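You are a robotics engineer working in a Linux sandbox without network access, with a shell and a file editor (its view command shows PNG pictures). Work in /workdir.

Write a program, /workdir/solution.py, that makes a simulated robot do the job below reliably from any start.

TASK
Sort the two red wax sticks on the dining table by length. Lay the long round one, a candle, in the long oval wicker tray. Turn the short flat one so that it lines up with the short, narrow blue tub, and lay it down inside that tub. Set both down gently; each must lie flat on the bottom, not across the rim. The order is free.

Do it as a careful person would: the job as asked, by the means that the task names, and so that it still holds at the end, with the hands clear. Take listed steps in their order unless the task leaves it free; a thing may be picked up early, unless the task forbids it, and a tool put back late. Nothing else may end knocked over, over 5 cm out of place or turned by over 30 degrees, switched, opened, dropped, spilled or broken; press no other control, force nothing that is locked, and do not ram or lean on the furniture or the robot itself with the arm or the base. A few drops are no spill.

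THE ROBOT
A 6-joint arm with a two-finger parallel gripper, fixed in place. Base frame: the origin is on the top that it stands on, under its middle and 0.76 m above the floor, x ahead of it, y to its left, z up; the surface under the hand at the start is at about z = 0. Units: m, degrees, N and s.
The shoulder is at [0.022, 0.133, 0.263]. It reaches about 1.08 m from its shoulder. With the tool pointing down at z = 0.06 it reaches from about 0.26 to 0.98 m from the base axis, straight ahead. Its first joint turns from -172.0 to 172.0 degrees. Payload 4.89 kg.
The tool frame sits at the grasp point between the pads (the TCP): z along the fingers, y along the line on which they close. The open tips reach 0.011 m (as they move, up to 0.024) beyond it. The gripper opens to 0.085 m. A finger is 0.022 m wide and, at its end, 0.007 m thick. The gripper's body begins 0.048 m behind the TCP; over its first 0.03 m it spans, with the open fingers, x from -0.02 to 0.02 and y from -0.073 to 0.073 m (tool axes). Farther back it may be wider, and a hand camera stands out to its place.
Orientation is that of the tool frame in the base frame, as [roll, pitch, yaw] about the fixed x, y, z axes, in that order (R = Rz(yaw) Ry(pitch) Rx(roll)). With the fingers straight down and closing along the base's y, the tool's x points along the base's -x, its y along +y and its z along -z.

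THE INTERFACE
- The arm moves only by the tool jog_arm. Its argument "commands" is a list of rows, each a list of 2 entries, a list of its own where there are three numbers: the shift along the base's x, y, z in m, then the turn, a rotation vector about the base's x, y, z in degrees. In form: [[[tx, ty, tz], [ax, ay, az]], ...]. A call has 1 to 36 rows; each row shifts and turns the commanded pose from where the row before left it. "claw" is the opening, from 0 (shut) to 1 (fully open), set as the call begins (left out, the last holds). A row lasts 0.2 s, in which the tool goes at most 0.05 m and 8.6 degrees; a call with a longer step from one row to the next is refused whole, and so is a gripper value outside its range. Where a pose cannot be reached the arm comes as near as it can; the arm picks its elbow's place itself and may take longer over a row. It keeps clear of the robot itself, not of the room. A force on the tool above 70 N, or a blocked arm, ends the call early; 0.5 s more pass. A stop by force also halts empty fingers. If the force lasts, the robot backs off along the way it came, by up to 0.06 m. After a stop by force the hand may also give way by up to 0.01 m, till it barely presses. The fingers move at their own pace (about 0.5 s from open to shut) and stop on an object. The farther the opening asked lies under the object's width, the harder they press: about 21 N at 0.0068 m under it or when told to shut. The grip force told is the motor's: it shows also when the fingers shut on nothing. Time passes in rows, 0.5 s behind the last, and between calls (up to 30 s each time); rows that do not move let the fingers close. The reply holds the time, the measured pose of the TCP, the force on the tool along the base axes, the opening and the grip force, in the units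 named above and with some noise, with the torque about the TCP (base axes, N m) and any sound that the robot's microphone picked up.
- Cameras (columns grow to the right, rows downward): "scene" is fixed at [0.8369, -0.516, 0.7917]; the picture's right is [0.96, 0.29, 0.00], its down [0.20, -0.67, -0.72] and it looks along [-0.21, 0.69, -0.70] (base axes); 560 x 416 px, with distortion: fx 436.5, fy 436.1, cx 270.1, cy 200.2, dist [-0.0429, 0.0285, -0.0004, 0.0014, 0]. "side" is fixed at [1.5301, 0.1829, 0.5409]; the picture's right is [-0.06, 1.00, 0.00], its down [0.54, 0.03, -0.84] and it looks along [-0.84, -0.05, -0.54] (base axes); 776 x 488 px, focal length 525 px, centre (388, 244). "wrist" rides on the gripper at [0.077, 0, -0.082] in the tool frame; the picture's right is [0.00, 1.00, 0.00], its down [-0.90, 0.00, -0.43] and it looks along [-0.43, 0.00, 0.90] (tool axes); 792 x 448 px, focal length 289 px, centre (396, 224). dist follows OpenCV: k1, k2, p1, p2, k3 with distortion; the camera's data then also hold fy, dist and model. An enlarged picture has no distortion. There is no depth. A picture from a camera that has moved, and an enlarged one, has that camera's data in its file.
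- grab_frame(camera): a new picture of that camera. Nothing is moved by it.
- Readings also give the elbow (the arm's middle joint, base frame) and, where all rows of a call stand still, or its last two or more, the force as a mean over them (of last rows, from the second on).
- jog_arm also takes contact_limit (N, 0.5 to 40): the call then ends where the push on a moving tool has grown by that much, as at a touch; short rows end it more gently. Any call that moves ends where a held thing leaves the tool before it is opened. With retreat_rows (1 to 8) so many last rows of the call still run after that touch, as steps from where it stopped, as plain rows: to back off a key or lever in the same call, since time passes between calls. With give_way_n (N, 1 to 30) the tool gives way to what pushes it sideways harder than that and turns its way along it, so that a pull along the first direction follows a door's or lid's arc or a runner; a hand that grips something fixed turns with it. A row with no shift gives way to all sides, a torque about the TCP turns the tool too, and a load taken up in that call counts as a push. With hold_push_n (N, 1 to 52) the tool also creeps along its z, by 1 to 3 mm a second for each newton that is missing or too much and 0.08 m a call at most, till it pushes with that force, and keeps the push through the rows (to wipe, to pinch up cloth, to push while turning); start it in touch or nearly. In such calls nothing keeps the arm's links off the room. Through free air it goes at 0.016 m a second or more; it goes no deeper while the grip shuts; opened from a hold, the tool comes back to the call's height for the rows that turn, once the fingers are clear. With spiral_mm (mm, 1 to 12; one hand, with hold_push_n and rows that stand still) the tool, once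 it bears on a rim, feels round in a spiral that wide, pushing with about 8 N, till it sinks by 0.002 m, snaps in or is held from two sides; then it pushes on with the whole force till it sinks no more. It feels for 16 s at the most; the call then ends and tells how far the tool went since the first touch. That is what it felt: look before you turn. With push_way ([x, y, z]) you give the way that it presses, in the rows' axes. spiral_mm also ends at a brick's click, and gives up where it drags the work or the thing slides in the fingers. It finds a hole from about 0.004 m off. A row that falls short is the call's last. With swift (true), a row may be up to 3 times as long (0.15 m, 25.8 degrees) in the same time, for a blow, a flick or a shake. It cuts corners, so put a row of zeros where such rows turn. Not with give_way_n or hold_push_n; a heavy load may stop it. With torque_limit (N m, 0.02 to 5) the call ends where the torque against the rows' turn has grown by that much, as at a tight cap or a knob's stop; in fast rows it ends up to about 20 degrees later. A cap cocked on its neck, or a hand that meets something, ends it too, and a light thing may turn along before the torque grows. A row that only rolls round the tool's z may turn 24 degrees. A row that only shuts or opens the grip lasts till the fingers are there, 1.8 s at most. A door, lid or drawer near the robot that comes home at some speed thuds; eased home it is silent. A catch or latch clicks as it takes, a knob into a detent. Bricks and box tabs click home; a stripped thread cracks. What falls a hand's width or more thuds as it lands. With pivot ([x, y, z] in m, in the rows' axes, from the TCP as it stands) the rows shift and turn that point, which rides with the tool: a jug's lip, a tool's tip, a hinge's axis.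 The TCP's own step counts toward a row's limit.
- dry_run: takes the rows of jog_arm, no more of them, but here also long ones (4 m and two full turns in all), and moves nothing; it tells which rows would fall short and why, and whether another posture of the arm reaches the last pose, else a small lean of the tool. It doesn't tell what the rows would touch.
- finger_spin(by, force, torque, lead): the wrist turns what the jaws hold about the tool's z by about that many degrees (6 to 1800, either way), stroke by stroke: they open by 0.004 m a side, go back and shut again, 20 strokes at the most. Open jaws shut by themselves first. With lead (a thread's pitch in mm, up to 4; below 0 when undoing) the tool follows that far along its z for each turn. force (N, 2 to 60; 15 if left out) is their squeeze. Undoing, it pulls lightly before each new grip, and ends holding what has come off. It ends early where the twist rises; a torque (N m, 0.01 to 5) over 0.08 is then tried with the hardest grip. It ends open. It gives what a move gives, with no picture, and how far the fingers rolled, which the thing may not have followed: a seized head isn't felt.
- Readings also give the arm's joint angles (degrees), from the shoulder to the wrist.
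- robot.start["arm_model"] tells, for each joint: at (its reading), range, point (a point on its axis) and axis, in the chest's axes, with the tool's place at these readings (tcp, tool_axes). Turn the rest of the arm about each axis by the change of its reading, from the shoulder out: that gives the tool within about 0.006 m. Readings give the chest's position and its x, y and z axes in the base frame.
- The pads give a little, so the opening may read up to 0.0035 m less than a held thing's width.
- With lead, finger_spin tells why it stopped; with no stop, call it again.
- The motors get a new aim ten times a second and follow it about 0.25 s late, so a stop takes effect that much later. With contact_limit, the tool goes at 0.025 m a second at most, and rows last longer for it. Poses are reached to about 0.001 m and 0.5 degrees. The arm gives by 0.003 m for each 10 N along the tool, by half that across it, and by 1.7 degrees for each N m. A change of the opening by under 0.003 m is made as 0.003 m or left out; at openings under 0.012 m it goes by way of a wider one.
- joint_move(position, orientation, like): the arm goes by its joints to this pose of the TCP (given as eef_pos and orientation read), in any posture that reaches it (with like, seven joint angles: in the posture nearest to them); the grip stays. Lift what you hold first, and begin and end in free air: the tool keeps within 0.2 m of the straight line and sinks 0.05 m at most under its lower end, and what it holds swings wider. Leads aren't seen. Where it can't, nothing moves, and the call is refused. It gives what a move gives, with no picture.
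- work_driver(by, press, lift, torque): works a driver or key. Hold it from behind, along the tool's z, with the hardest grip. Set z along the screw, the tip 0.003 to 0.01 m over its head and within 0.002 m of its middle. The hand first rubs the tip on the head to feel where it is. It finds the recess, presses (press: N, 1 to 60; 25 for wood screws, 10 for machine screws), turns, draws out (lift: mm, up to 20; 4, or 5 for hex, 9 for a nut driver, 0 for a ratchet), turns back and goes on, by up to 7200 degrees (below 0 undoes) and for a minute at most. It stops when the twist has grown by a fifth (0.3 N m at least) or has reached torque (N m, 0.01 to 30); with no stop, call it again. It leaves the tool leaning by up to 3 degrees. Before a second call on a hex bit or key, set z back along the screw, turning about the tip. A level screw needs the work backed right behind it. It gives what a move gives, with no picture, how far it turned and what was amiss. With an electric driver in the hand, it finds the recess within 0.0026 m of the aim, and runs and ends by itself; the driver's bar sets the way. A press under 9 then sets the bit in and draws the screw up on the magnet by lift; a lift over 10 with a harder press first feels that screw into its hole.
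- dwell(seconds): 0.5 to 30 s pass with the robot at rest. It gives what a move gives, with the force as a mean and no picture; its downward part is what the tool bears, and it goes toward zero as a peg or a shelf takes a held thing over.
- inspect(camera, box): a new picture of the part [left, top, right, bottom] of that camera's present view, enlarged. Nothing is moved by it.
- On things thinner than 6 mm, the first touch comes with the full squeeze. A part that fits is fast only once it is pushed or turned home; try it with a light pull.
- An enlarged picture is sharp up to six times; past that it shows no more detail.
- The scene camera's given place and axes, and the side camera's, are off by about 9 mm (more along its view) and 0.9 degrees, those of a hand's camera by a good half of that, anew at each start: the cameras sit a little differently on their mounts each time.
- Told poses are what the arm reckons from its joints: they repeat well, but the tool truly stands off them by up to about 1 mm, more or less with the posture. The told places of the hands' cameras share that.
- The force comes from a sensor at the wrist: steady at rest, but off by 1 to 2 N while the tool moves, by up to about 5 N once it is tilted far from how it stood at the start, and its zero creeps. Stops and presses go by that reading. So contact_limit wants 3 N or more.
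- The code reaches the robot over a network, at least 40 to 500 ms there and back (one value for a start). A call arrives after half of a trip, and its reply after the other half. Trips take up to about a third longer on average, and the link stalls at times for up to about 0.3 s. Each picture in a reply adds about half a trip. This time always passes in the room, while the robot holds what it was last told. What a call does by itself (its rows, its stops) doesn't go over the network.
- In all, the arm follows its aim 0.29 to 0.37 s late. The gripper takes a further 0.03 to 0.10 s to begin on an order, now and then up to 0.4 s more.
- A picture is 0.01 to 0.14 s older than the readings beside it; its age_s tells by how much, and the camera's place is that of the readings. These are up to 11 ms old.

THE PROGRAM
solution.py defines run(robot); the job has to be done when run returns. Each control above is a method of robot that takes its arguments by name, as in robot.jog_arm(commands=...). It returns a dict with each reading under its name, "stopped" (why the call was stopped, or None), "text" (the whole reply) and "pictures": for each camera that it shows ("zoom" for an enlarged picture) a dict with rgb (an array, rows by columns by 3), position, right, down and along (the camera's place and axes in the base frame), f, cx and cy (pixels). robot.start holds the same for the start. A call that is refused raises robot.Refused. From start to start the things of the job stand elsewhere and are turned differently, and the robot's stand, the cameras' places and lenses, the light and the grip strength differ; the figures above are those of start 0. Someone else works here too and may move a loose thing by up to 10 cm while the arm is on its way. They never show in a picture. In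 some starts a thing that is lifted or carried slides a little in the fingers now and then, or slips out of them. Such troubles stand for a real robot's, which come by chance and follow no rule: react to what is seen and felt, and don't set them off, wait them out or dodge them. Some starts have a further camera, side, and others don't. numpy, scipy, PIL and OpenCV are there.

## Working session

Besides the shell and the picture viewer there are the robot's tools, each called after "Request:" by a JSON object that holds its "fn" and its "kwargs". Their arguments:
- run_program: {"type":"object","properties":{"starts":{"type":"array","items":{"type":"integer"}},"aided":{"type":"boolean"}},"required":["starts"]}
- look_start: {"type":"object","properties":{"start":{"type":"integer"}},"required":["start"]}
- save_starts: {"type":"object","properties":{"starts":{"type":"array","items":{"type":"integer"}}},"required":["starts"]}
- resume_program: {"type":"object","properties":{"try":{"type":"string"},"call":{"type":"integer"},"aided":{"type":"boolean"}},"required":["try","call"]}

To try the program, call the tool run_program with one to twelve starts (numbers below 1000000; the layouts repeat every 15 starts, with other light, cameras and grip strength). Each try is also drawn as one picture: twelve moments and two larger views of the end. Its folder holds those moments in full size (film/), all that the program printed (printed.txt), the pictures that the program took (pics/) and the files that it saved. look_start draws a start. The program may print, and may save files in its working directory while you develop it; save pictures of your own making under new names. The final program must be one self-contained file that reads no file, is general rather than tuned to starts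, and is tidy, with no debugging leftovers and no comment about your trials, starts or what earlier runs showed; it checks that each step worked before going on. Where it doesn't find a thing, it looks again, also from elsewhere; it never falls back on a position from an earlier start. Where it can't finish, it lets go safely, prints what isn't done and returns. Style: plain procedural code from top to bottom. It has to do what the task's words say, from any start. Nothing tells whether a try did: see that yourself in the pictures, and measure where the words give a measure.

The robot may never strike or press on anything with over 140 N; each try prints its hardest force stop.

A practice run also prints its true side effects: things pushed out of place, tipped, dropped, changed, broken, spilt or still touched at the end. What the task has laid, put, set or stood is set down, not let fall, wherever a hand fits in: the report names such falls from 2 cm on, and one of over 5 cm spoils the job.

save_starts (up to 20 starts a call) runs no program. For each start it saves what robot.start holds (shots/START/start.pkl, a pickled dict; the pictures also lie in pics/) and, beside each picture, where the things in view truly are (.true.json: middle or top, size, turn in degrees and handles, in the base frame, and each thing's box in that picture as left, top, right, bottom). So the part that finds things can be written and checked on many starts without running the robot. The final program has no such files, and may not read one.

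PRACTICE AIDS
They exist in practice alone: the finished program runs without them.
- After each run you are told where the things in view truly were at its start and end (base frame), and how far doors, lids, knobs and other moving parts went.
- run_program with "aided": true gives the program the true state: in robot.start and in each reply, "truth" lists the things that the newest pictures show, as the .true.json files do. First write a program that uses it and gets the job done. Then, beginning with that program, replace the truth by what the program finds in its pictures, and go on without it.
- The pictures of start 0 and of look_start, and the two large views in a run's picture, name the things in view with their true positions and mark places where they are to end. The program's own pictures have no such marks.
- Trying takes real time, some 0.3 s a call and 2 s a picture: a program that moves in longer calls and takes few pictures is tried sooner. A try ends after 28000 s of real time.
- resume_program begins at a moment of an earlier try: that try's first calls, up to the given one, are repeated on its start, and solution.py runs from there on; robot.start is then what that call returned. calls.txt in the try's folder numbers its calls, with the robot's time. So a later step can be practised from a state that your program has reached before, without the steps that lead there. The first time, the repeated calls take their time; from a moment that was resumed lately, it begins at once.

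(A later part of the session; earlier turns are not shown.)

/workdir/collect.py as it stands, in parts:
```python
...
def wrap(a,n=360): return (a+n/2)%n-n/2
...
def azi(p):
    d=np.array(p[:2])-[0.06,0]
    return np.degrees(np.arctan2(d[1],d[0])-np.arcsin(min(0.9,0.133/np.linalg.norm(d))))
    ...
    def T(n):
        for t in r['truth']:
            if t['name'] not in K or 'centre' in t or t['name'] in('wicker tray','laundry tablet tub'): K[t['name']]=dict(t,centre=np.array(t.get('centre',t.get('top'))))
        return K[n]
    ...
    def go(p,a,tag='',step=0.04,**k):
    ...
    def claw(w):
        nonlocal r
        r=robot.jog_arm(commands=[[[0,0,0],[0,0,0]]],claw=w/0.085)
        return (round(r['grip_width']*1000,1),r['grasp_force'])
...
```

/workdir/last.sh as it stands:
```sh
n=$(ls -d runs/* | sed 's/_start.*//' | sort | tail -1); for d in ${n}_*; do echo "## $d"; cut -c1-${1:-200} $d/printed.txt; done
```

```bash
cd /workdir && cat probe_head.py && cat shots/0/pics/000_scene.true.json | head -80 && cat shots/0/pics/000_scene.json
```

```text
import numpy as np, pickle, os, time
from scipy.spatial.transform import Rotation as Rot
LOG=[]
def pose(r): return np.array(r['eef_pos']), Rot.from_euler('xyz', r['orientation'], degrees=True).as_matrix()
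def down(h): return Rot.from_euler('z',h,degrees=True).as_matrix()@np.diag([-1.,1,-1])
def rows(r,p,R,step=0.04,turn=8.0):
    p0,R0=pose(r); d=np.array(p)-p0; w=Rot.from_matrix(R@R0.T).as_rotvec(degrees=True)
    n=int(max(1,np.ceil(np.linalg.norm(d)/step),np.ceil(np.linalg.norm(w)/turn)))
    return [[(d/n).tolist(),(w/n).tolist()]]*n
def proj(c,p):
    d=np.array(p)-c['position']; z=d@c['along']
    return np.array([c['cx']+c['f']*(d@c['right'])/z,c['cy']+c['f']*(d@c['down'])/z])
{"time_s": 0.0, "things": [{"name": "candle", "centre": [0.492, 0.03, 0.011], "size": [0.022, 0.19, 0.022], "yaw": -167.0, "tilt": 0, "foot_top_z": [0.0, 0.022], "box": [181, 215, 207, 285]}, {"name": "wicker tray", "top": [0.995, 0.051, 0.008], "size": [0.234, 0.146], "yaw": -153.0}, {"name": "bottle wax stick", "centre": [0.459, 0.369, 0.008], "size": [0.11, 0.025, 0.016], "yaw": -9.0, "tilt": 0, "foot_top_z": [0.0, 0.016], "box": [214, 146, 252, 166]}, {"name": "laundry tablet tub", "top": [0.686, -0.023, 0.004], "size": [0.144, 0.054], "yaw": 164.0}, {"name": "slice of bread", "centre": [0.5, 0.201, 0.007], "corners": [[0.449, 0.155, 0.01], [0.547, 0.152, 0.007], [0.543, 0.254, 0.011], [0.454, 0.252, 0.01]], "top_z": 0.013, "box": [199, 181, 250, 219]}, {"name": "wine glass", "centre": [0.7, 0.48, 0.068], "size": [0.074, 0.074, 0.135], "yaw": 180.0, "tilt": 0, "foot_top_z": [0.0, 0.135], "box": [314, 106, 342, 158]}, {"name": "slice of bread", "centre": [0.35, 0.201, 0.007], "corners": [[0.308, 0.147, 0.01], [0.405, 0.161, 0.007], [0.383, 0.261, 0.011], [0.296, 0.243, 0.01]], "top_z": 0.013, "box": [146, 170, 194, 205]}, {"name": "laundry tablet tub", "centre": [0.686, -0.023, 0.015], "size": [0.15, 0.06, 0.03], "yaw": 164.0, "tilt": 0, "foot_top_z": [0.0, 0.03], "box": [233, 259, 307, 316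]}, {"name": "croissant", "centre": [0.2, 0.2, 0.027], "size": [0.14, 0.066, 0.054], "yaw": -160.0, "tilt": 0, "foot_top_z": [0.0, 0.054], "box": [90, 159, 145, 182]}]}{"position": [0.8369, -0.516, 0.7917], "right": [0.9574, 0.2887, 0.0], "down": [0.2008, -0.6661, -0.7183], "along": [-0.2074, 0.6877, -0.6957], "f": 436.5, "cx": 270.1, "cy": 200.2, "fy": 436.1, "dist": [-0.0429, 0.0285, -0.0004, 0.0014, 0], "model": "radial", "age_s": 0.041}
```

```bash
cd /workdir && python -c "
from PIL import Image
ims=[Image.open(f'shots/{i}/pics/000_scene.png').convert('RGB') for i in range(12)]
W=Image.new('RGB',(560*4,416*3))
for i,m in enumerate(ims): W.paste(m.resize((560,416)),((i%4)*560,(i//4)*416))
W.save('pics/scenes_a.png'); print([m.size for m in ims])
"; cut -c1-260 runs/013_start18/printed.txt | head -50; ls runs/013_start18 runs/013_start18/pics | head -30
```

```text
[(560, 416), (560, 416), (560, 416), (560, 416), (560, 416), (560, 416), (560, 416), (560, 416), (560, 416), (560, 416), (560, 416), (560, 416)]
shut (24.8, 38.2)
lift [0.702 0.309 0.075] [55.  0.  0.] [0.7023, 0.3091, 0.0749] [-0.3, 0.0, -0.3] 0.0 28.2 row 3: the held thing left the to 32.0 [('bottle', [0.702, 0.309, 0.008], 56.0, 0)]
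shut (25.1, 38.9)
lift [0.702 0.309 0.075] [56.  0.  0.] [0.7029, 0.3089, 0.075] [0.0, -0.2, -1.1] 0.0251 38.9  41.1 [('bottle', [0.703, 0.309, 0.053], 56.0, 0)]
carry [ 0.7   -0.062  0.075] [-82.   0.   0.] [0.7007, 0.2083, 0.0749] [0.0, 0.5, -0.2] 0.0 31.4 row 6: the held thing left the to 42.9 [('bottle', [0.702, 0.248, 0.008], 33.0, 0)]
LOST
shut (24.8, 38.8)
lift [0.702 0.248 0.075] [33.  0.  0.] [0.7019, 0.248, 0.0749] [-0.6, -0.5, -0.7] 0.0248 38.5  61.9 [('bottle', [0.702, 0.248, 0.052], 33.0, 1)]
carry [ 0.7   -0.062  0.075] [-82.   0.   0.] [0.7012, 0.1277, 0.0746] [0.0, 0.2, 0.1] 0.0 25.8 row 7: the held thing left the to 64.0 [('bottle', [0.701, 0.169, 0.008], 4.0, 0)]
LOST
shut (25.1, 39.1)
lift [0.701 0.169 0.075] [4. 0. 0.] [0.7009, 0.1693, 0.0744] [-0.4, -0.2, -1.1] 0.0251 38.7  82.6 [('bottle', [0.702, 0.169, 0.052], 4.0, 0)]
carry [ 0.7   -0.062  0.075] [-82.   0.   0.] [0.7001, 0.0494, 0.0757] [-0.5, 0.2, -0.4] 0.0 30.3 row 7: the held thing left the to 84.6 [('bottle', [0.699, 0.09, 0.008], -21.0, 0)]
LOST
set [ 0.7   -0.062  0.027] [-82.   0.   0.] [0.7001, -0.0479, 0.0517] [-0.7, -0.6, 0.5] 0.0456 0.3 row 5: the force on the tool chan 103.9 [('bottle', [0.699, 0.09, 0.008], -21.0, 0)]
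release ((35.7, 0.0), (26.7, 0.2))
release ((39.7, 0.5), (26.0, 0.4))
release ((39.7, 0.1), (25.7, 0.2))
rise [ 0.7   -0.048  0.046] [-82.   0.   0.] [0.702, -0.0473, 0.0524] [1.8, 4.1, 17.5] 0.0267 2.9  112.3 [('bottle', [0.699, 0.09, 0.008], -21.0, 0)]
up [ 0.7   -0.062  0.1  ] [-82.   0.   0.] [0.6968, -0.0626, 0.0898] [-0.3, -0.4, -0.6] 0.0288 0.1  116.5 [('bottle', [0.699, 0.09, 0.008], -21.0, 0)]
   dry [0.229 0.046 0.25 ] [-34.   0.   0.] would fall short: row 3 (row 3: the arm would meet the robot's body; short by 0.013 m and 13.0 degrees; no clear posture reaches the last pose from he
   dry [ 0.225 -0.013  0.25 ] [26.  0.  0.] would fall short: row 2, 3 (row 2: the arm would meet the robot's body; short by 0.01 m and 11.0 degrees; no clear posture reaches the last pose from 
 [0.279 0.013 0.2  ] [-20.  24.   0.] [0.2641, 0.0054, 0.2431] [-0.4, 0.1, 0.2] 0.045 0.0  127.9 []





                                                                                                                                                                                                                                                                    
Traceback (most recent call last):
  File "solution.py", line 99, in run
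    pick('candle',90,'candle',0.026,pitch)
    ~~~~^^^^^^^^^^^^^^^^^^^^^^^^^^^^^^^^^^
  File "solution.py", line 58, in pick
    go([c[0],c[1],0.09],a); pic(tag+'_pre')
    ~~^^^^^^^^^^^^^^^^^^^^
  File "solution.py", line 33, in go
    r=robot.jog_arm(commands=rr[i:i+36],**k)
Refused: row 1 steps farther than a row can; nothing moved
runs/013_start18:
calls.txt
film
film.png
log.pkl
pics
printed.txt
solution.py

runs/013_start18/pics:
000_scene.json
000_scene.png
000_side.json
000_side.png
000_wrist.json
000_wrist.png
003_wrist.json
003_wrist.png
007_wrist.json
007_wrist.png
010_wrist.json
010_wrist.png
014_wrist.json
014_wrist.png
016_wrist.json
016_wrist.png
020_wrist.json
020_wrist.png
023_wrist.json
023_wrist.png
```

View /workdir/pics/scenes_a.png

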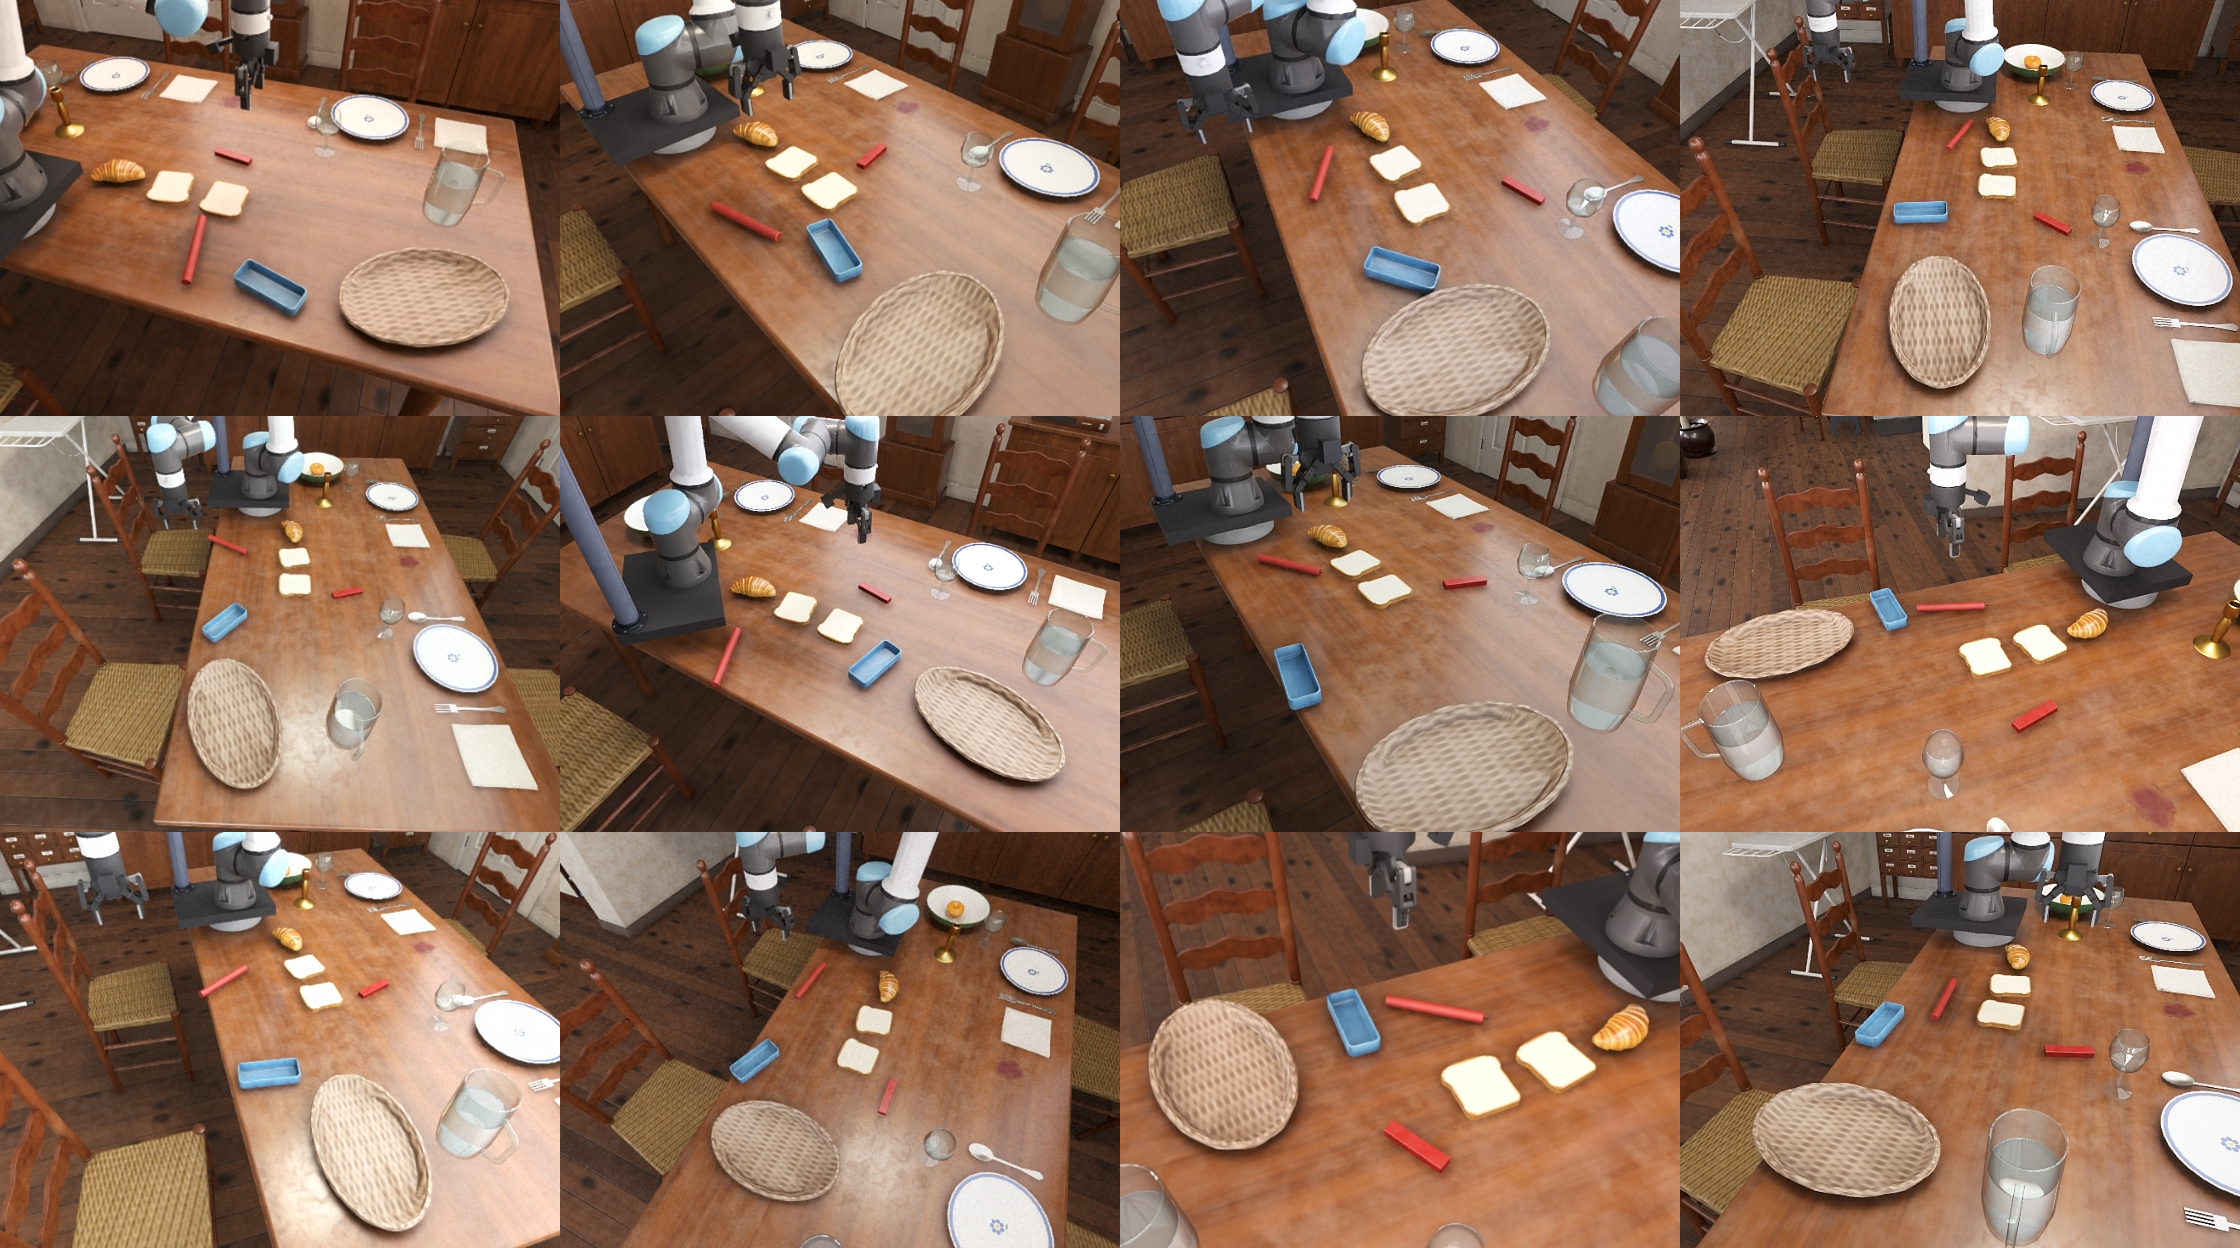

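```bash
cd /workdir && python - <<'E'
s=open('collect.py').read()
head=s[:s.index("    try:\n")]
open('head.py','w').write(head)
body='''
    p=np.array(r['eef_pos']); p[2]=0.3; go(p,[0,0,0],claw=0.045/0.085)
    for z,w,step in ((0.030,0,0.03),(0.026,0,0.03),(0.030,0.022,0.03),(0.026,0.022,0.03),(0.030,0,0.01),(0.030,0,0.03)):
        for i in range(3):
            t=T('bottle wax stick'); c=t['centre']; h=azi(c)+wrap(t['yaw']-azi(c),180); a=[h,0,0]
            go([c[0],c[1],0.2 if r['eef_pos'][2]>0.15 else 0.08],a,claw=0.045/0.085)
            go([c[0],c[1],0.08],a); go([c[0],c[1],z],a,contact_limit=3,step=0.01); r=robot.dwell(seconds=0.5)
            if np.linalg.norm(T('bottle wax stick')['centre']-c)<0.003: break
            go([c[0],c[1],0.08],a)
        print('=== z',z,'w',w,'step',step,claw(w),r['eef_pos'])
        go([c[0],c[1],0.06],a,'lift',step=0.01)
        for q,hh in (([0.68,0.12],-60),([0.66,0.25],30),([0.68,0.12],-60),([0.66,0.22],30)):
            if r['grip_width']<0.015: break
            go([*q,0.06],[hh,0,0],'carry',step=step)
        if r['grip_width']>0.015: go([*r['eef_pos'][:2],0.02],ang,contact_limit=3,step=0.004)
        claw(0.045); go([*r['eef_pos'][:2],0.08],ang)
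'''
open('solution.py','w').write(head+body)
E
```

```text
(no output)
```

Request:
{"fn": "run_program", "kwargs": {"starts": [18], "aided": true}}

```text
start 18: the program ran to its end; ended at 121 s after 68 calls; force stops 0; side effects: none; picture: runs/015_start18/film.png
truly, at the start (base frame, m): candle middle [0.279, 0.013, 0.011], turned -110.0 degrees; wicker tray top [1.053, 0.033, 0.008], turned -171.0 degrees; bottle wax stick middle [0.702, 0.309, 0.008], turned 55.0 degrees; laundry tablet tub top [0.7, -0.062, 0.004], turned -82.0 degrees; slice of bread middle [0.55, 0.151, 0.007]; laundry tablet tub middle [0.7, -0.062, 0.015], turned -82.0 degrees; slice of bread middle [0.4, 0.151, 0.007]; croissant middle [0.25, 0.15, 0.027], turned -160.0 degrees
truly, at the end (base frame, m): candle middle [0.279, 0.013, 0.011], turned -110.0 degrees; wicker tray top [1.053, 0.033, 0.008], turned -171.0 degrees; bottle wax stick middle [0.659, 0.22, 0.008], turned 30.0 degrees; laundry tablet tub top [0.7, -0.062, 0.004], turned -82.0 degrees; slice of bread middle [0.55, 0.151, 0.007]; wine glass middle [0.75, 0.43, 0.068], turned 180.0 degrees; slice of bread middle [0.4, 0.151, 0.007]; laundry tablet tub middle [0.7, -0.062, 0.015], turned -82.0 degrees; soup spoon middle [0.69, 0.621, 0.005], turned 180.0 degrees; croissant middle [0.25, 0.15, 0.027], turned -160.0 degrees; water carafe middle [1.103, 0.27, 0.095], turned 180.0 degrees; wicker tray middle [1.053, 0.033, 0.014], turned -171.0 degrees; dinner plate middle [0.85, 0.62, 0.013], turned 180.0 degrees
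0.2203, 0.0602] [-0.5, -0.1, -0.8] 0.0248 17.9  61.5 [('bottle', [0.662, 0.22, 0.042], 30.0, 1)]
carry [0.68 0.12 0.06] [-60.   0.   0.] [0.673, 0.1537, 0.0598] [-0.6, 0.3, 0.0] 0.0217 0.1 row 9: the held thing left the to 63.7 [('bottle', [0.67, 0.172, 0.008], -12.0, 0)]
carry [0.66 0.25 0.06] [30.  0.  0.] [0.66, 0.25, 0.06] [-0.1, -0.4, 0.1] 0.0217 0.1  66.0 [('bottle', [0.67, 0.172, 0.008], -12.0, 0)]
carry [0.68 0.12 0.06] [-60.   0.   0.] [0.6807, 0.1203, 0.0595] [-0.3, 0.1, 0.0] 0.0217 0.1  69.1 [('bottle', [0.67, 0.172, 0.008], -12.0, 0)]
carry [0.66 0.22 0.06] [30.  0.  0.] [0.6596, 0.2191, 0.0593] [-0.2, -0.2, -0.2] 0.0217 0.1  72.2 [('bottle', [0.67, 0.172, 0.008], -12.0, 0)]
 [0.66  0.219 0.02 ] [30.  0.  0.] [0.6599, 0.2192, 0.0241] [-0.5, 0.0, 0.6] 0.0217 0.0 row 10: the force on the tool cha 75.1 [('bottle', [0.67, 0.172, 0.008], -12.0, 0)]
=== z 0.03 w 0 step 0.01 (24.8, 39.1) [0.6691, 0.1719, 0.0306]
lift [0.67  0.172 0.06 ] [-12.   0.   0.] [0.6701, 0.1723, 0.0599] [-0.4, -0.5, -0.9] 0.0248 38.6  87.0 [('bottle', [0.671, 0.172, 0.037], -12.0, 1)]
carry [0.68 0.12 0.06] [-60.   0.   0.] [0.68, 0.1198, 0.0594] [-0.5, 0.2, -0.5] 0.0248 38.8  89.1 [('bottle', [0.681, 0.119, 0.037], -60.0, 1)]
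carry [0.66 0.25 0.06] [30.  0.  0.] [0.6608, 0.25, 0.0597] [-0.4, -0.4, 0.1] 0.0248 0.1  92.6 [('bottle', [0.662, 0.25, 0.008], 30.0, 0)]
carry [0.68 0.12 0.06] [-60.   0.   0.] [0.6607, 0.2481, 0.0597] [0.0, -0.6, -0.3] 0.0 31.7 row 1: the held thing left the to 93.2 [('bottle', [0.662, 0.25, 0.008], 30.0, 0)]
=== z 0.03 w 0 step 0.03 (24.8, 38.2) [0.6623, 0.2506, 0.0296]
lift [0.662 0.25  0.06 ] [30.  0.  0.] [0.6614, 0.2504, 0.0599] [-0.6, -0.4, -0.7] 0.0248 38.9  103.6 [('bottle', [0.661, 0.25, 0.038], 30.0, 1)]
carry [0.68 0.12 0.06] [-60.   0.   0.] [0.6808, 0.1196, 0.0604] [-0.6, -0.1, -0.7] 0.0248 38.6  106.8 [('bottle', [0.681, 0.12, 0.039], -60.0, 1)]
carry [0.66 0.25 0.06] [30.  0.  0.] [0.6605, 0.2502, 0.0601] [-0.5, -0.7, -0.6] 0.0248 38.6  109.9 [('bottle', [0.66, 0.25, 0.038], 30.0, 1)]
carry [0.68 0.12 0.06] [-60.   0.   0.] [0.6801, 0.1207, 0.06] [-0.5, 0.1, -0.5] 0.0248 38.2  113.0 [('bottle', [0.68, 0.121, 0.037], -60.0, 0)]
carry [0.66 0.22 0.06] [30.  0.  0.] [0.6591, 0.2199, 0.0605] [-0.5, -0.6, -0.4] 0.0248 39.0  116.1 [('bottle', [0.659, 0.22, 0.035], 30.0, 0)]
 [0.659 0.22  0.02 ] [30.  0.  0.] [0.6595, 0.22, 0.034] [-0.9, -0.4, 0.8] 0.0248 39.0 row 9: the force on the tool chan 118.5 [('bottle', [0.659, 0.22, 0.008], 30.0, 0)]
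```

```bash
cd /workdir && sh last.sh 230 | head -32
```

```text
## runs/015_start18
=== z 0.03 w 0 step 0.03 (25.1, 38.3) [0.702, 0.3094, 0.0297]
lift [0.702 0.309 0.06 ] [55.  0.  0.] [0.7025, 0.3088, 0.0603] [-0.1, 0.0, -0.9] 0.0251 38.8  12.2 [('bottle', [0.702, 0.308, 0.038], 55.0, 0)]
carry [0.68 0.12 0.06] [-60.   0.   0.] [0.6888, 0.1946, 0.0599] [-0.6, 0.1, -0.4] 0.0 28.1 row 10: the held thing left the t 14.8 [('bottle', [0.692, 0.22, 0.008], 2.0, 0)]
=== z 0.026 w 0 step 0.03 (24.8, 38.5) [0.6919, 0.2196, 0.0262]
lift [0.692 0.22  0.06 ] [2. 0. 0.] [0.6916, 0.2198, 0.0598] [-0.2, -0.2, -0.2] 0.0 31.8 row 4: the held thing left the to 25.8 [('bottle', [0.692, 0.219, 0.008], 2.0, 0)]
=== z 0.03 w 0.022 step 0.03 (24.8, 18.0) [0.6917, 0.2193, 0.03]
lift [0.692 0.219 0.06 ] [2. 0. 0.] [0.6927, 0.2196, 0.0603] [-0.4, -0.2, -0.9] 0.0248 18.1  36.6 [('bottle', [0.693, 0.219, 0.038], 2.0, 1)]
carry [0.68 0.12 0.06] [-60.   0.   0.] [0.6794, 0.1196, 0.0599] [-0.2, 0.2, -0.5] 0.0248 17.5  39.1 [('bottle', [0.68, 0.119, 0.038], -60.0, 0)]
carry [0.66 0.25 0.06] [30.  0.  0.] [0.6605, 0.25, 0.0602] [-0.6, -0.5, -0.9] 0.0248 17.8  42.2 [('bottle', [0.661, 0.25, 0.036], 30.0, 0)]
carry [0.68 0.12 0.06] [-60.   0.   0.] [0.6792, 0.1206, 0.0597] [-0.1, 0.4, -0.9] 0.0248 17.9  45.3 [('bottle', [0.68, 0.12, 0.036], -60.0, 0)]
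carry [0.66 0.22 0.06] [30.  0.  0.] [0.6606, 0.22, 0.0597] [0.0, -0.3, -0.5] 0.0248 18.0  48.5 [('bottle', [0.661, 0.22, 0.032], 30.0, 0)]
 [0.661 0.22  0.02 ] [30.  0.  0.] [0.6608, 0.2201, 0.0355] [-0.4, -0.4, 1.1] 0.0248 18.7 row 8: the force on the tool chan 50.7 [('bottle', [0.662, 0.22, 0.008], 30.0, 0)]
=== z 0.026 w 0.022 step 0.03 (24.8, 17.9) [0.6612, 0.22, 0.0263]
lift [0.661 0.22  0.06 ] [30.  0.  0.] [0.6617, 0.2203, 0.0602] [-0.5, -0.1, -0.8] 0.0248 17.9  61.5 [('bottle', [0.662, 0.22, 0.042], 30.0, 1)]
carry [0.68 0.12 0.06] [-60.   0.   0.] [0.673, 0.1537, 0.0598] [-0.6, 0.3, 0.0] 0.0217 0.1 row 9: the held thing left the to 63.7 [('bottle', [0.67, 0.172, 0.008], -12.0, 0)]
carry [0.66 0.25 0.06] [30.  0.  0.] [0.66, 0.25, 0.06] [-0.1, -0.4, 0.1] 0.0217 0.1  66.0 [('bottle', [0.67, 0.172, 0.008], -12.0, 0)]
carry [0.68 0.12 0.06] [-60.   0.   0.] [0.6807, 0.1203, 0.0595] [-0.3, 0.1, 0.0] 0.0217 0.1  69.1 [('bottle', [0.67, 0.172, 0.008], -12.0, 0)]
carry [0.66 0.22 0.06] [30.  0.  0.] [0.6596, 0.2191, 0.0593] [-0.2, -0.2, -0.2] 0.0217 0.1  72.2 [('bottle', [0.67, 0.172, 0.008], -12.0, 0)]
 [0.66  0.219 0.02 ] [30.  0.  0.] [0.6599, 0.2192, 0.0241] [-0.5, 0.0, 0.6] 0.0217 0.0 row 10: the force on the tool cha 75.1 [('bottle', [0.67, 0.172, 0.008], -12.0, 0)]
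=== z 0.03 w 0 step 0.01 (24.8, 39.1) [0.6691, 0.1719, 0.0306]
lift [0.67  0.172 0.06 ] [-12.   0.   0.] [0.6701, 0.1723, 0.0599] [-0.4, -0.5, -0.9] 0.0248 38.6  87.0 [('bottle', [0.671, 0.172, 0.037], -12.0, 1)]
carry [0.68 0.12 0.06] [-60.   0.   0.] [0.68, 0.1198, 0.0594] [-0.5, 0.2, -0.5] 0.0248 38.8  89.1 [('bottle', [0.681, 0.119, 0.037], -60.0, 1)]
carry [0.66 0.25 0.06] [30.  0.  0.] [0.6608, 0.25, 0.0597] [-0.4, -0.4, 0.1] 0.0248 0.1  92.6 [('bottle', [0.662, 0.25, 0.008], 30.0, 0)]
carry [0.68 0.12 0.06] [-60.   0.   0.] [0.6607, 0.2481, 0.0597] [0.0, -0.6, -0.3] 0.0 31.7 row 1: the held thing left the to 93.2 [('bottle', [0.662, 0.25, 0.008], 30.0, 0)]
=== z 0.03 w 0 step 0.03 (24.8, 38.2) [0.6623, 0.2506, 0.0296]
lift [0.662 0.25  0.06 ] [30.  0.  0.] [0.6614, 0.2504, 0.0599] [-0.6, -0.4, -0.7] 0.0248 38.9  103.6 [('bottle', [0.661, 0.25, 0.038], 30.0, 1)]
carry [0.68 0.12 0.06] [-60.   0.   0.] [0.6808, 0.1196, 0.0604] [-0.6, -0.1, -0.7] 0.0248 38.6  106.8 [('bottle', [0.681, 0.12, 0.039], -60.0, 1)]
carry [0.66 0.25 0.06] [30.  0.  0.] [0.6605, 0.2502, 0.0601] [-0.5, -0.7, -0.6] 0.0248 38.6  109.9 [('bottle', [0.66, 0.25, 0.038], 30.0, 1)]
carry [0.68 0.12 0.06] [-60.   0.   0.] [0.6801, 0.1207, 0.06] [-0.5, 0.1, -0.5] 0.0248 38.2  113.0 [('bottle', [0.68, 0.121, 0.037], -60.0, 0)]
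carry [0.66 0.22 0.06] [30.  0.  0.] [0.6591, 0.2199, 0.0605] [-0.5, -0.6, -0.4] 0.0248 39.0  116.1 [('bottle', [0.659, 0.22, 0.035], 30.0, 0)]
 [0.659 0.22  0.02 ] [30.  0.  0.] [0.6595, 0.22, 0.034] [-0.9, -0.4, 0.8] 0.0248 39.0 row 9: the force on the tool chan 118.5 [('bottle', [0.659, 0.22, 0.008], 30.0, 0)]
```

```bash
cd /workdir && cat > sheet.py <<'E'
import pickle,sys,cv2,numpy as np
def sheet(ims,labels,out,cols=4,scale=0.7):
    ims=[cv2.resize(np.ascontiguousarray(m),None,fx=scale,fy=scale,interpolation=cv2.INTER_AREA) for m in ims]
    h=max(m.shape[0] for m in ims); w=max(m.shape[1] for m in ims)
    W=np.zeros((h*((len(ims)+cols-1)//cols),w*cols,3),np.uint8)
    for i,(m,l) in enumerate(zip(ims,labels)):
        m=m.copy(); cv2.putText(m,str(l),(4,16),0,0.5,(0,0,0),3); cv2.putText(m,str(l),(4,16),0,0.5,(255,255,0),1)
        W[(i//cols)*h:(i//cols)*h+m.shape[0],(i%cols)*w:(i%cols)*w+m.shape[1]]=m
    cv2.imwrite(out,W[...,::-1])
if __name__=='__main__':
    L=pickle.load(open(sys.argv[1],'rb'))['log']
    sheet([e['pic']['rgb'] for e in L],[f"{i} {e['tag']}" for i,e in enumerate(L)],'pics/sheet.png',5,0.5)
E
python sheet.py runs/013_start17/log.pkl
```

```text
(no output)
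```

View /workdir/pics/sheet.png

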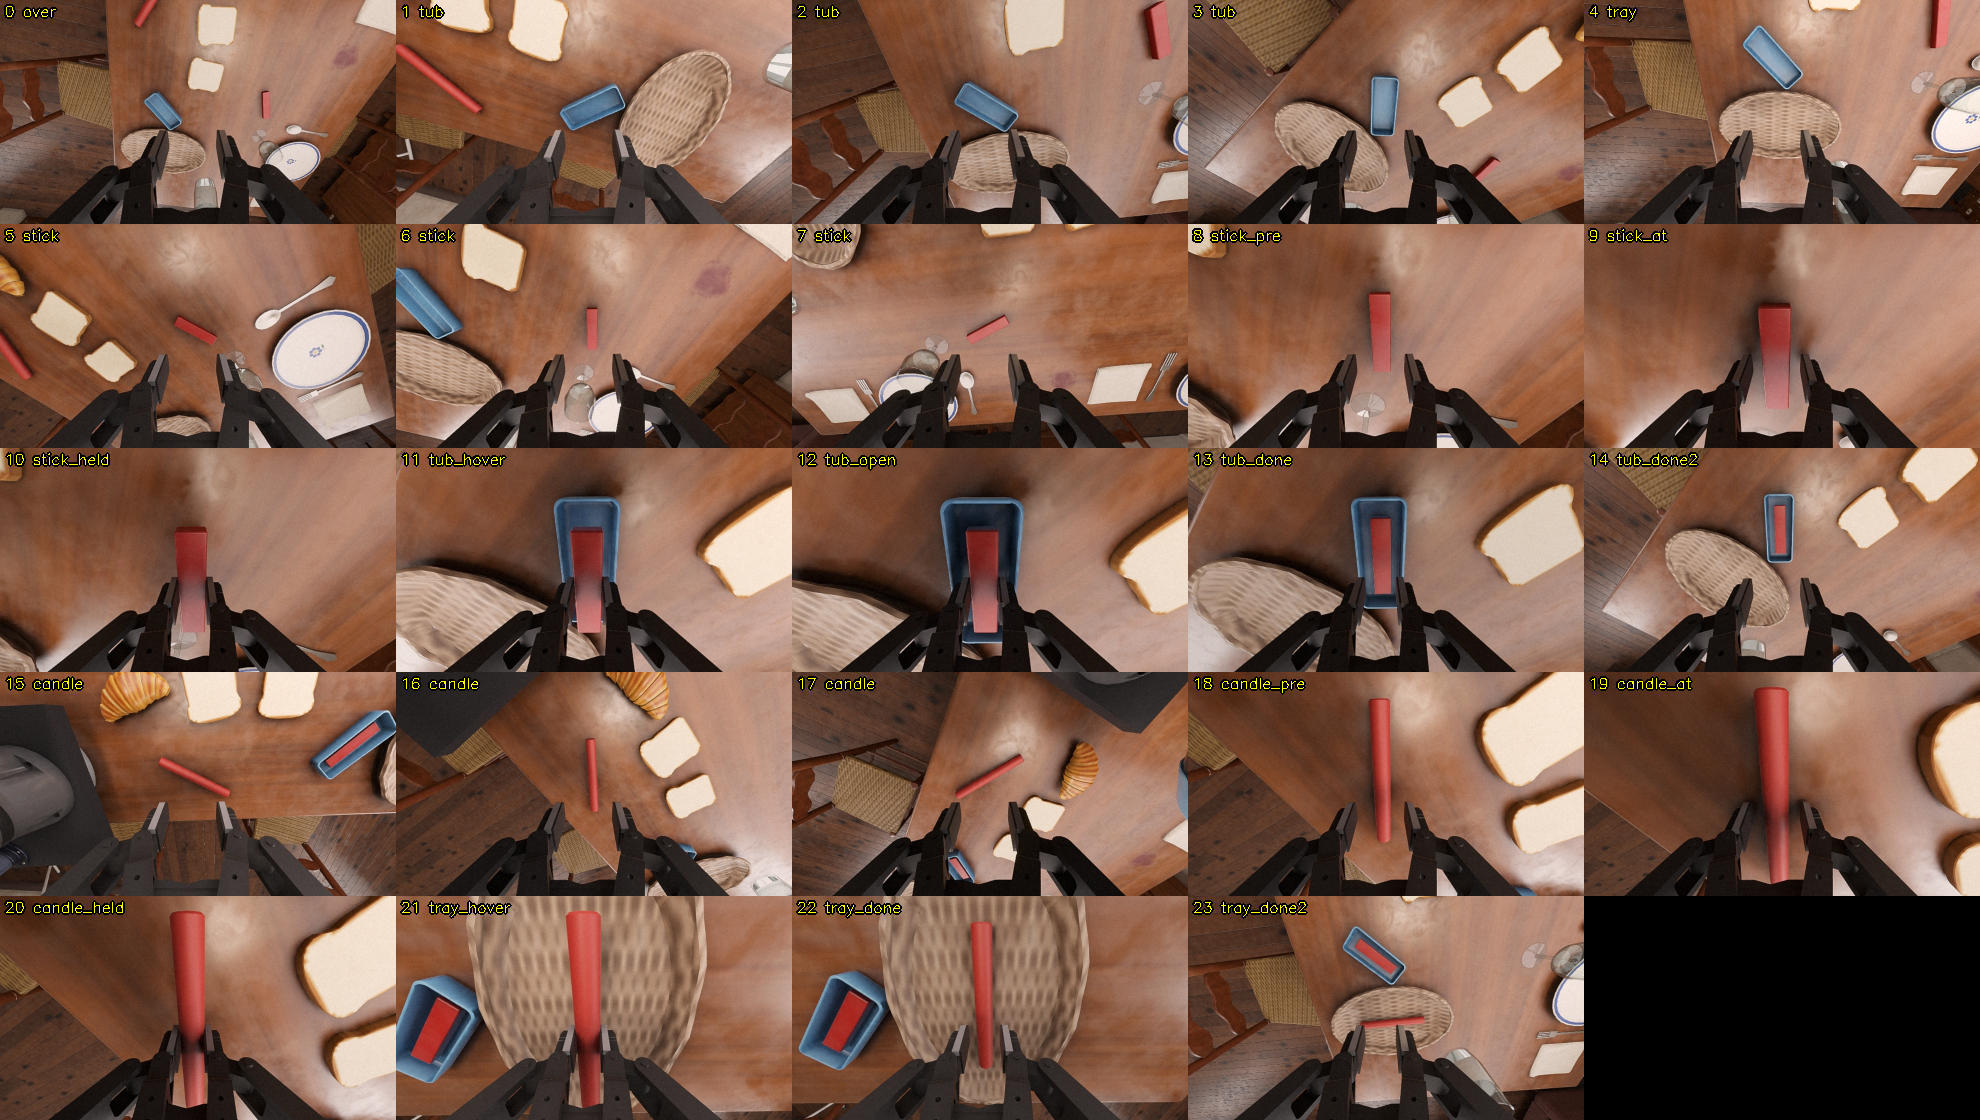

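```bash
cd /workdir && cat > dev.py <<'E'
import pickle,json,glob,cv2,numpy as np
NAMES={'candle':'candle','bottle wax stick':'stick','laundry tablet tub':'tub','wicker tray':'tray','wine glass':'glass','water carafe':'carafe'}
def truth(things):
    o={}
    for t in things:
        k=NAMES.get(t['name'])
        if not k: continue
        if 'centre' in t: o[k]=np.array([*t['centre'],t['yaw']+(90 if k=='candle' else 0),t.get('tilt',0)])
        elif k not in o: o[k]=np.array([*t['top'][:2],0.0135 if k=='tray' else 0.015,t['yaw'],0])
    return o
def shots():
    for d in sorted(glob.glob('shots/*'),key=lambda s:int(s.split('/')[1])):
        s=pickle.load(open(d+'/start.pkl','rb')); T={}
        for c in s['pictures']: T.update(truth(json.load(open(f'{d}/pics/000_{c}.true.json'))['things']))
        for c,p in s['pictures'].items(): yield d.split('/')[1]+c,p,T
def logs(pat='runs/013*'):
    for d in sorted(glob.glob(pat)):
        try: L=pickle.load(open(d+'/log.pkl','rb'))['log']
        except FileNotFoundError: continue
        for i,e in enumerate(L): yield f"{d[5:].replace('_start','s')}_{i}_{e['tag']}",e['pic'],truth(e['truth'])
def proj(c,P):
    d=np.atleast_2d(P)-c['position']; z=d@c['along']; x=d@c['right']/z; y=d@c['down']/z
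    if 'dist' in c:
        k1,k2,p1,p2,k3=c['dist']; r=x*x+y*y; s=1+k1*r+k2*r*r+k3*r**3
        x,y=x*s+2*p1*x*y+p2*(r+2*x*x),y*s+p1*(r+2*y*y)+2*p2*x*y
    return np.c_[c['cx']+c['f']*x,c['cy']+c.get('fy',c['f'])*y]
E
python - <<'E'
from dev import *
for n,p,T in shots():
    im=p['rgb']; hsv=cv2.cvtColor(cv2.GaussianBlur(im,(0,0),1).astype('f')/255,cv2.COLOR_RGB2HSV)
    H=(hsv[...,0]+180)%360-180
    out=[]
    for k in('stick','candle','tub','tray'):
        if k not in T: continue
        u,v=proj(p,T[k][:3])[0]
        if not(8<u<im.shape[1]-8 and 8<v<im.shape[0]-8): continue
        u,v=int(u),int(v); w=hsv[v-8:v+9,u-8:u+9].reshape(-1,3); h=H[v-8:v+9,u-8:u+9].ravel()
        sel=np.argsort(h)[:25] if k in('stick','candle') else np.arange(len(h))
        out.append(f"{k} {np.median(h[sel]):.0f} {np.median(w[sel,1]):.2f} {np.median(w[sel,2]):.2f}")
    m=(hsv[...,1]>0.25)&(hsv[...,2]>0.4)&(H>0)&(H<50)
    print(n,im.shape[:2],round(p['f']),p.get('model'),p.get('dist',[0])[0],f"table {np.median(H[m]):.0f} {np.median(hsv[...,1][m]):.2f} {np.median(hsv[...,2][m]):.2f} |",' | '.join(out))
E
```

```text
0scene (416, 560) 436 radial -0.0429 table 21 0.37 0.73 | stick 4 0.45 0.85 | candle 5 0.60 0.84 | tub -156 0.22 0.70 | tray 27 0.27 0.86
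0wrist (448, 792) 289 None 0 table 21 0.43 0.69 | stick 5 0.36 0.95 | candle 3 0.63 0.82 | tub -155 0.46 0.83 | tray 29 0.19 0.84
0side (488, 776) 525 None 0 table 22 0.52 0.68 | stick 3 0.76 0.68 | candle 3 0.60 0.75 | tub -156 0.41 0.77 | tray 28 0.31 0.84
1scene (416, 560) 450 radial -0.0429 table 23 0.35 0.70 | stick 3 0.62 0.87 | candle 4 0.74 0.63 | tub -158 0.33 0.78 | tray 30 0.24 0.82
1wrist (448, 792) 289 None 0 table 20 0.37 0.67 | stick 0 0.43 0.86 | candle 2 0.64 0.73 | tub -155 0.40 0.75 | tray 25 0.17 0.87
1side (488, 776) 670 None 0 table 22 0.47 0.60 | stick 2 0.65 0.78 | candle 2 0.68 0.47 | tub -154 0.43 0.72 | tray 28 0.18 0.77
2scene (416, 560) 435 radial -0.0429 table 22 0.49 0.65 | stick -2 0.43 0.86 | candle 3 0.57 0.87 | tub -153 0.34 0.81 | tray 27 0.19 0.80
2wrist (448, 792) 289 None 0 table 22 0.38 0.56 | candle 3 0.42 0.98 | tub -60 0.02 0.18
2side (488, 776) 612 None 0 table 21 0.45 0.60 | stick -1 0.30 0.91 | candle 3 0.75 0.53 | tub -151 0.37 0.66 | tray 23 0.16 0.83
3scene (416, 560) 501 radial -0.0429 table 23 0.52 0.65 | stick 3 0.71 0.81 | candle 4 0.66 0.82 | tub -151 0.47 0.68 | tray 28 0.24 0.82
3wrist (448, 792) 289 None 0 table 21 0.42 0.48 | tub -155 0.33 0.79
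3side (488, 776) 602 None 0 table 22 0.47 0.62 | stick -3 0.22 0.90 | candle 3 0.71 0.61 | tub -154 0.39 0.75 | tray 26 0.14 0.80
4scene (416, 560) 334 radial -0.0429 table 24 0.50 0.65 | stick 4 0.67 0.82 | candle 5 0.66 0.75 | tub -158 0.37 0.82 | tray 32 0.23 0.82
4wrist (448, 792) 289 None 0 table 21 0.43 0.53 | tub -156 0.40 0.76
4side (488, 776) 572 None 0 table 24 0.43 0.60 | stick -10 0.16 0.93 | candle 1 0.51 0.69 | tub -154 0.35 0.75 | tray 32 0.08 0.85
5scene (416, 560) 414 radial -0.0429 table 22 0.47 0.66 | stick -2 0.34 0.89 | candle 3 0.53 0.87 | tub -153 0.25 0.88 | tray 27 0.16 0.88
5wrist (448, 792) 289 None 0 table 21 0.44 0.60 | stick 0 0.46 0.77 | tub -155 0.45 0.69 | tray 27 0.15 0.79
5side (488, 776) 670 None 0 table 20 0.38 0.62 | stick 6 0.85 0.26 | candle 4 0.68 0.73 | tub -150 0.41 0.44 | tray 22 0.16 0.84
6scene (416, 560) 461 radial -0.0429 table 23 0.50 0.61 | stick 2 0.51 0.78 | candle 4 0.71 0.57 | tub -153 0.52 0.62 | tray 30 0.19 0.75
6wrist (448, 792) 289 None 0 table 21 0.35 0.66 | stick 1 0.45 0.85 | tub -154 0.47 0.62 | tray 27 0.22 0.75
6side (488, 776) 615 None 0 table 24 0.54 0.64 | stick 2 0.78 0.49 | candle 4 0.71 0.67 | tub -156 0.45 0.78 | tray 30 0.29 0.77
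7scene (416, 560) 427 radial -0.0429 table 23 0.56 0.68 | stick 3 0.71 0.89 | candle 4 0.57 0.85 | tub -155 0.45 0.75 | tray 27 0.29 0.81
7wrist (448, 792) 289 None 0 table 22 0.44 0.64 | stick -1 0.35 0.93 | candle 2 0.51 0.94 | tub -154 0.44 0.80 | tray 29 0.15 0.91
7side (488, 776) 670 None 0 table 24 0.51 0.65 | stick 3 0.69 0.60 | candle 3 0.65 0.75 | tub -156 0.40 0.83 | tray 31 0.26 0.80
8scene (416, 560) 392 radial -0.0429 table 24 0.50 0.70 | stick 3 0.65 0.96 | candle 4 0.51 0.96 | tub -157 0.36 0.89 | tray 32 0.17 0.96
8wrist (448, 792) 289 None 0 table 21 0.42 0.50 | candle 3 0.41 0.99 | tub 15 0.11 0.17 | tray 20 0.21 0.13
8side (488, 776) 526 None 0 table 23 0.52 0.65 | stick 2 0.71 0.58 | candle 2 0.55 0.78 | tub -154 0.50 0.71 | tray 29 0.26 0.80
9scene (416, 560) 333 radial -0.0429 table 22 0.52 0.58 | stick 5 0.59 0.79 | candle 4 0.66 0.75 | tub -155 0.42 0.71 | tray 27 0.26 0.74
9wrist (448, 792) 289 None 0 table 21 0.38 0.62 | stick -5 0.29 0.95 | candle 2 0.52 0.94 | tub -154 0.44 0.79 | tray 27 0.10 0.89
9side (488, 776) 670 None 0 table 22 0.47 0.57 | stick 4 0.75 0.49 | candle 1 0.62 0.61 | tub -154 0.48 0.76 | tray 28 0.21 0.71
10scene (416, 560) 543 radial -0.0429 table 22 0.57 0.69 | stick 3 0.69 0.89 | candle 3 0.59 0.90 | tub -154 0.45 0.70 | tray 26 0.31 0.82
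10wrist (448, 792) 289 None 0 table 22 0.39 0.49 | stick -4 0.40 0.67 | candle 1 0.51 0.67 | tub -151 0.46 0.55 | tray 28 0.13 0.63
10side (488, 776) 670 None 0 table 22 0.43 0.64 | stick -5 0.20 0.96 | candle 2 0.44 0.86 | tub -151 0.27 0.82 | tray 22 0.14 0.87
11scene (416, 560) 417 radial -0.0429 table 23 0.53 0.65 | stick 3 0.69 0.76 | candle 4 0.69 0.77 | tub -156 0.44 0.79 | tray 28 0.27 0.78
11wrist (448, 792) 289 None 0 table 21 0.45 0.74 | stick 1 0.54 0.91 | candle 2 0.60 0.87 | tub -156 0.44 0.90 | tray 7 0.10 0.33
11side (488, 776) 610 None 0 table 22 0.48 0.61 | stick -1 0.27 0.87 | candle 3 0.73 0.55 | tub -151 0.47 0.49 | tray 25 0.21 0.85
12scene (416, 560) 423 radial -0.0429 table 23 0.53 0.67 | stick 3 0.74 0.87 | candle 4 0.70 0.84 | tub -155 0.41 0.81 | tray 28 0.29 0.83
12wrist (448, 792) 289 None 0 table 21 0.37 0.64 | stick 1 0.40 0.87 | tub -156 0.35 0.72 | tray 26 0.22 0.82
12side (488, 776) 670 None 0 table 22 0.52 0.67 | stick 3 0.61 0.88 | candle 3 0.67 0.64 | tub -158 0.37 0.76 | tray 27 0.23 0.84
13scene (416, 560) 436 radial -0.0429 table 22 0.37 0.72 | stick 1 0.43 0.91 | candle 4 0.56 0.89 | tub -153 0.19 0.87 | tray 30 0.19 0.85
13wrist (448, 792) 289 None 0 table 21 0.46 0.78 | stick 2 0.55 1.00 | candle 3 0.52 1.00 | tub 15 0.17 0.14 | tray 30 0.14 0.95
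13side (488, 776) 670 None 0 table 22 0.46 0.63 | stick 2 0.41 0.95 | candle 2 0.58 0.82 | tub -156 0.37 0.87 | tray 30 0.13 0.93
14scene (416, 560) 381 radial -0.0429 table 23 0.49 0.68 | stick 4 0.73 0.86 | candle 4 0.74 0.73 | tub -158 0.38 0.70 | tray 29 0.30 0.81
14wrist (448, 792) 289 None 0 table 20 0.41 0.69 | stick 0 0.42 0.90 | candle 2 0.68 0.66 | tub -155 0.44 0.74 | tray 18 0.28 0.12
14side (488, 776) 573 None 0 table 22 0.38 0.61 | stick 5 0.33 0.89 | candle 4 0.71 0.50 | tub -155 0.36 0.58 | tray 29 0.23 0.84
15scene (416, 560) 341 radial -0.0429 table 24 0.45 0.57 | stick 2 0.66 0.70 | candle 1 0.47 0.78 | tub -153 0.39 0.87 | tray 35 0.09 0.80
15wrist (448, 792) 289 None 0 table 23 0.46 0.71 | stick 4 0.60 0.84 | candle 3 0.52 0.93 | tub -157 0.43 0.84 | tray 23 0.29 0.15
15side (488, 776) 670 None 0 table 24 0.48 0.63 | stick 4 0.50 0.73 | candle 3 0.61 0.74 | tub -157 0.40 0.65 | tray 32 0.16 0.87
16scene (416, 560) 544 radial -0.0429 table 22 0.52 0.64 | stick -1 0.40 0.83 | candle 4 0.72 0.60 | tub -152 0.37 0.67 | tray 27 0.18 0.84
16wrist (448, 792) 289 None 0 table 23 0.44 0.62 | stick 2 0.67 0.68 | tub -157 0.46 0.74
16side (488, 776) 582 None 0 table 22 0.51 0.63 | stick 3 0.73 0.64 | candle 4 0.75 0.64 | tub -156 0.41 0.65 | tray 27 0.32 0.77
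17scene (416, 560) 460 radial -0.0429 table 23 0.51 0.60 | stick -3 0.33 0.85 | candle 3 0.62 0.80 | tub -152 0.46 0.73 | tray 28 0.15 0.82
17wrist (448, 792) 289 None 0 table 20 0.50 0.66 | stick 2 0.52 0.83 | tub 16 0.42 0.07
17side (488, 776) 631 None 0 table 21 0.34 0.61 | stick 1 0.35 0.82 | candle 4 0.74 0.48 | tub -155 0.29 0.78 | tray 28 0.14 0.80
18scene (416, 560) 362 radial -0.0429 table 24 0.51 0.54 | stick 3 0.63 0.73 | candle -140 0.06 0.21 | tub -153 0.50 0.67 | tray 32 0.22 0.66
18wrist (448, 792) 289 None 0 table 21 0.42 0.60 | stick -3 0.37 0.91 | tub -154 0.46 0.78
18side (488, 776) 633 None 0 table 22 0.46 0.59 | stick -2 0.29 0.91 | candle 3 0.75 0.47 | tub -153 0.28 0.83 | tray 26 0.16 0.84
19scene (416, 560) 403 radial -0.0429 table 22 0.52 0.58 | stick 2 0.63 0.75 | candle 3 0.68 0.71 | tub -155 0.45 0.75 | tray 27 0.26 0.69
19wrist (448, 792) 289 None 0 table 22 0.38 0.60 | stick -3 0.30 0.86 | tub -154 0.46 0.66
19side (488, 776) 670 None 0 table 22 0.48 0.55 | stick -2 0.35 0.76 | candle 1 0.62 0.51 | tub -153 0.39 0.66 | tray 22 0.15 0.74
```

```bash
cd /workdir && python - <<'E'
from dev import *; from sheet import sheet
ims=[];ls=[]
for n,p,T in logs():
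    if any(t in n for t in('stick_at','stick_pre'))and len(ims)<24:
        im=p['rgb']; f=cv2.GaussianBlur(im.astype('f'),(0,0),1)
        hsv=cv2.cvtColor(f/255,cv2.COLOR_RGB2HSV); H=(hsv[...,0]+180)%360-180
        a=cv2.applyColorMap(np.clip((H+15)*255/50,0,255).astype('u1'),cv2.COLORMAP_JET)[...,::-1]
        R,G,B=f.transpose(2,0,1); r=(R-G)-3*(G-B)
        b=cv2.applyColorMap(np.clip(128+r*2,0,255).astype('u1'),cv2.COLORMAP_JET)[...,::-1]
        ims+=[x[100:,200:600] for x in(im,a,b)]; ls+=[n,'','']
sheet(ims,ls,'pics/sheet.png',6,0.8)
E
```

```text
(no output)
```

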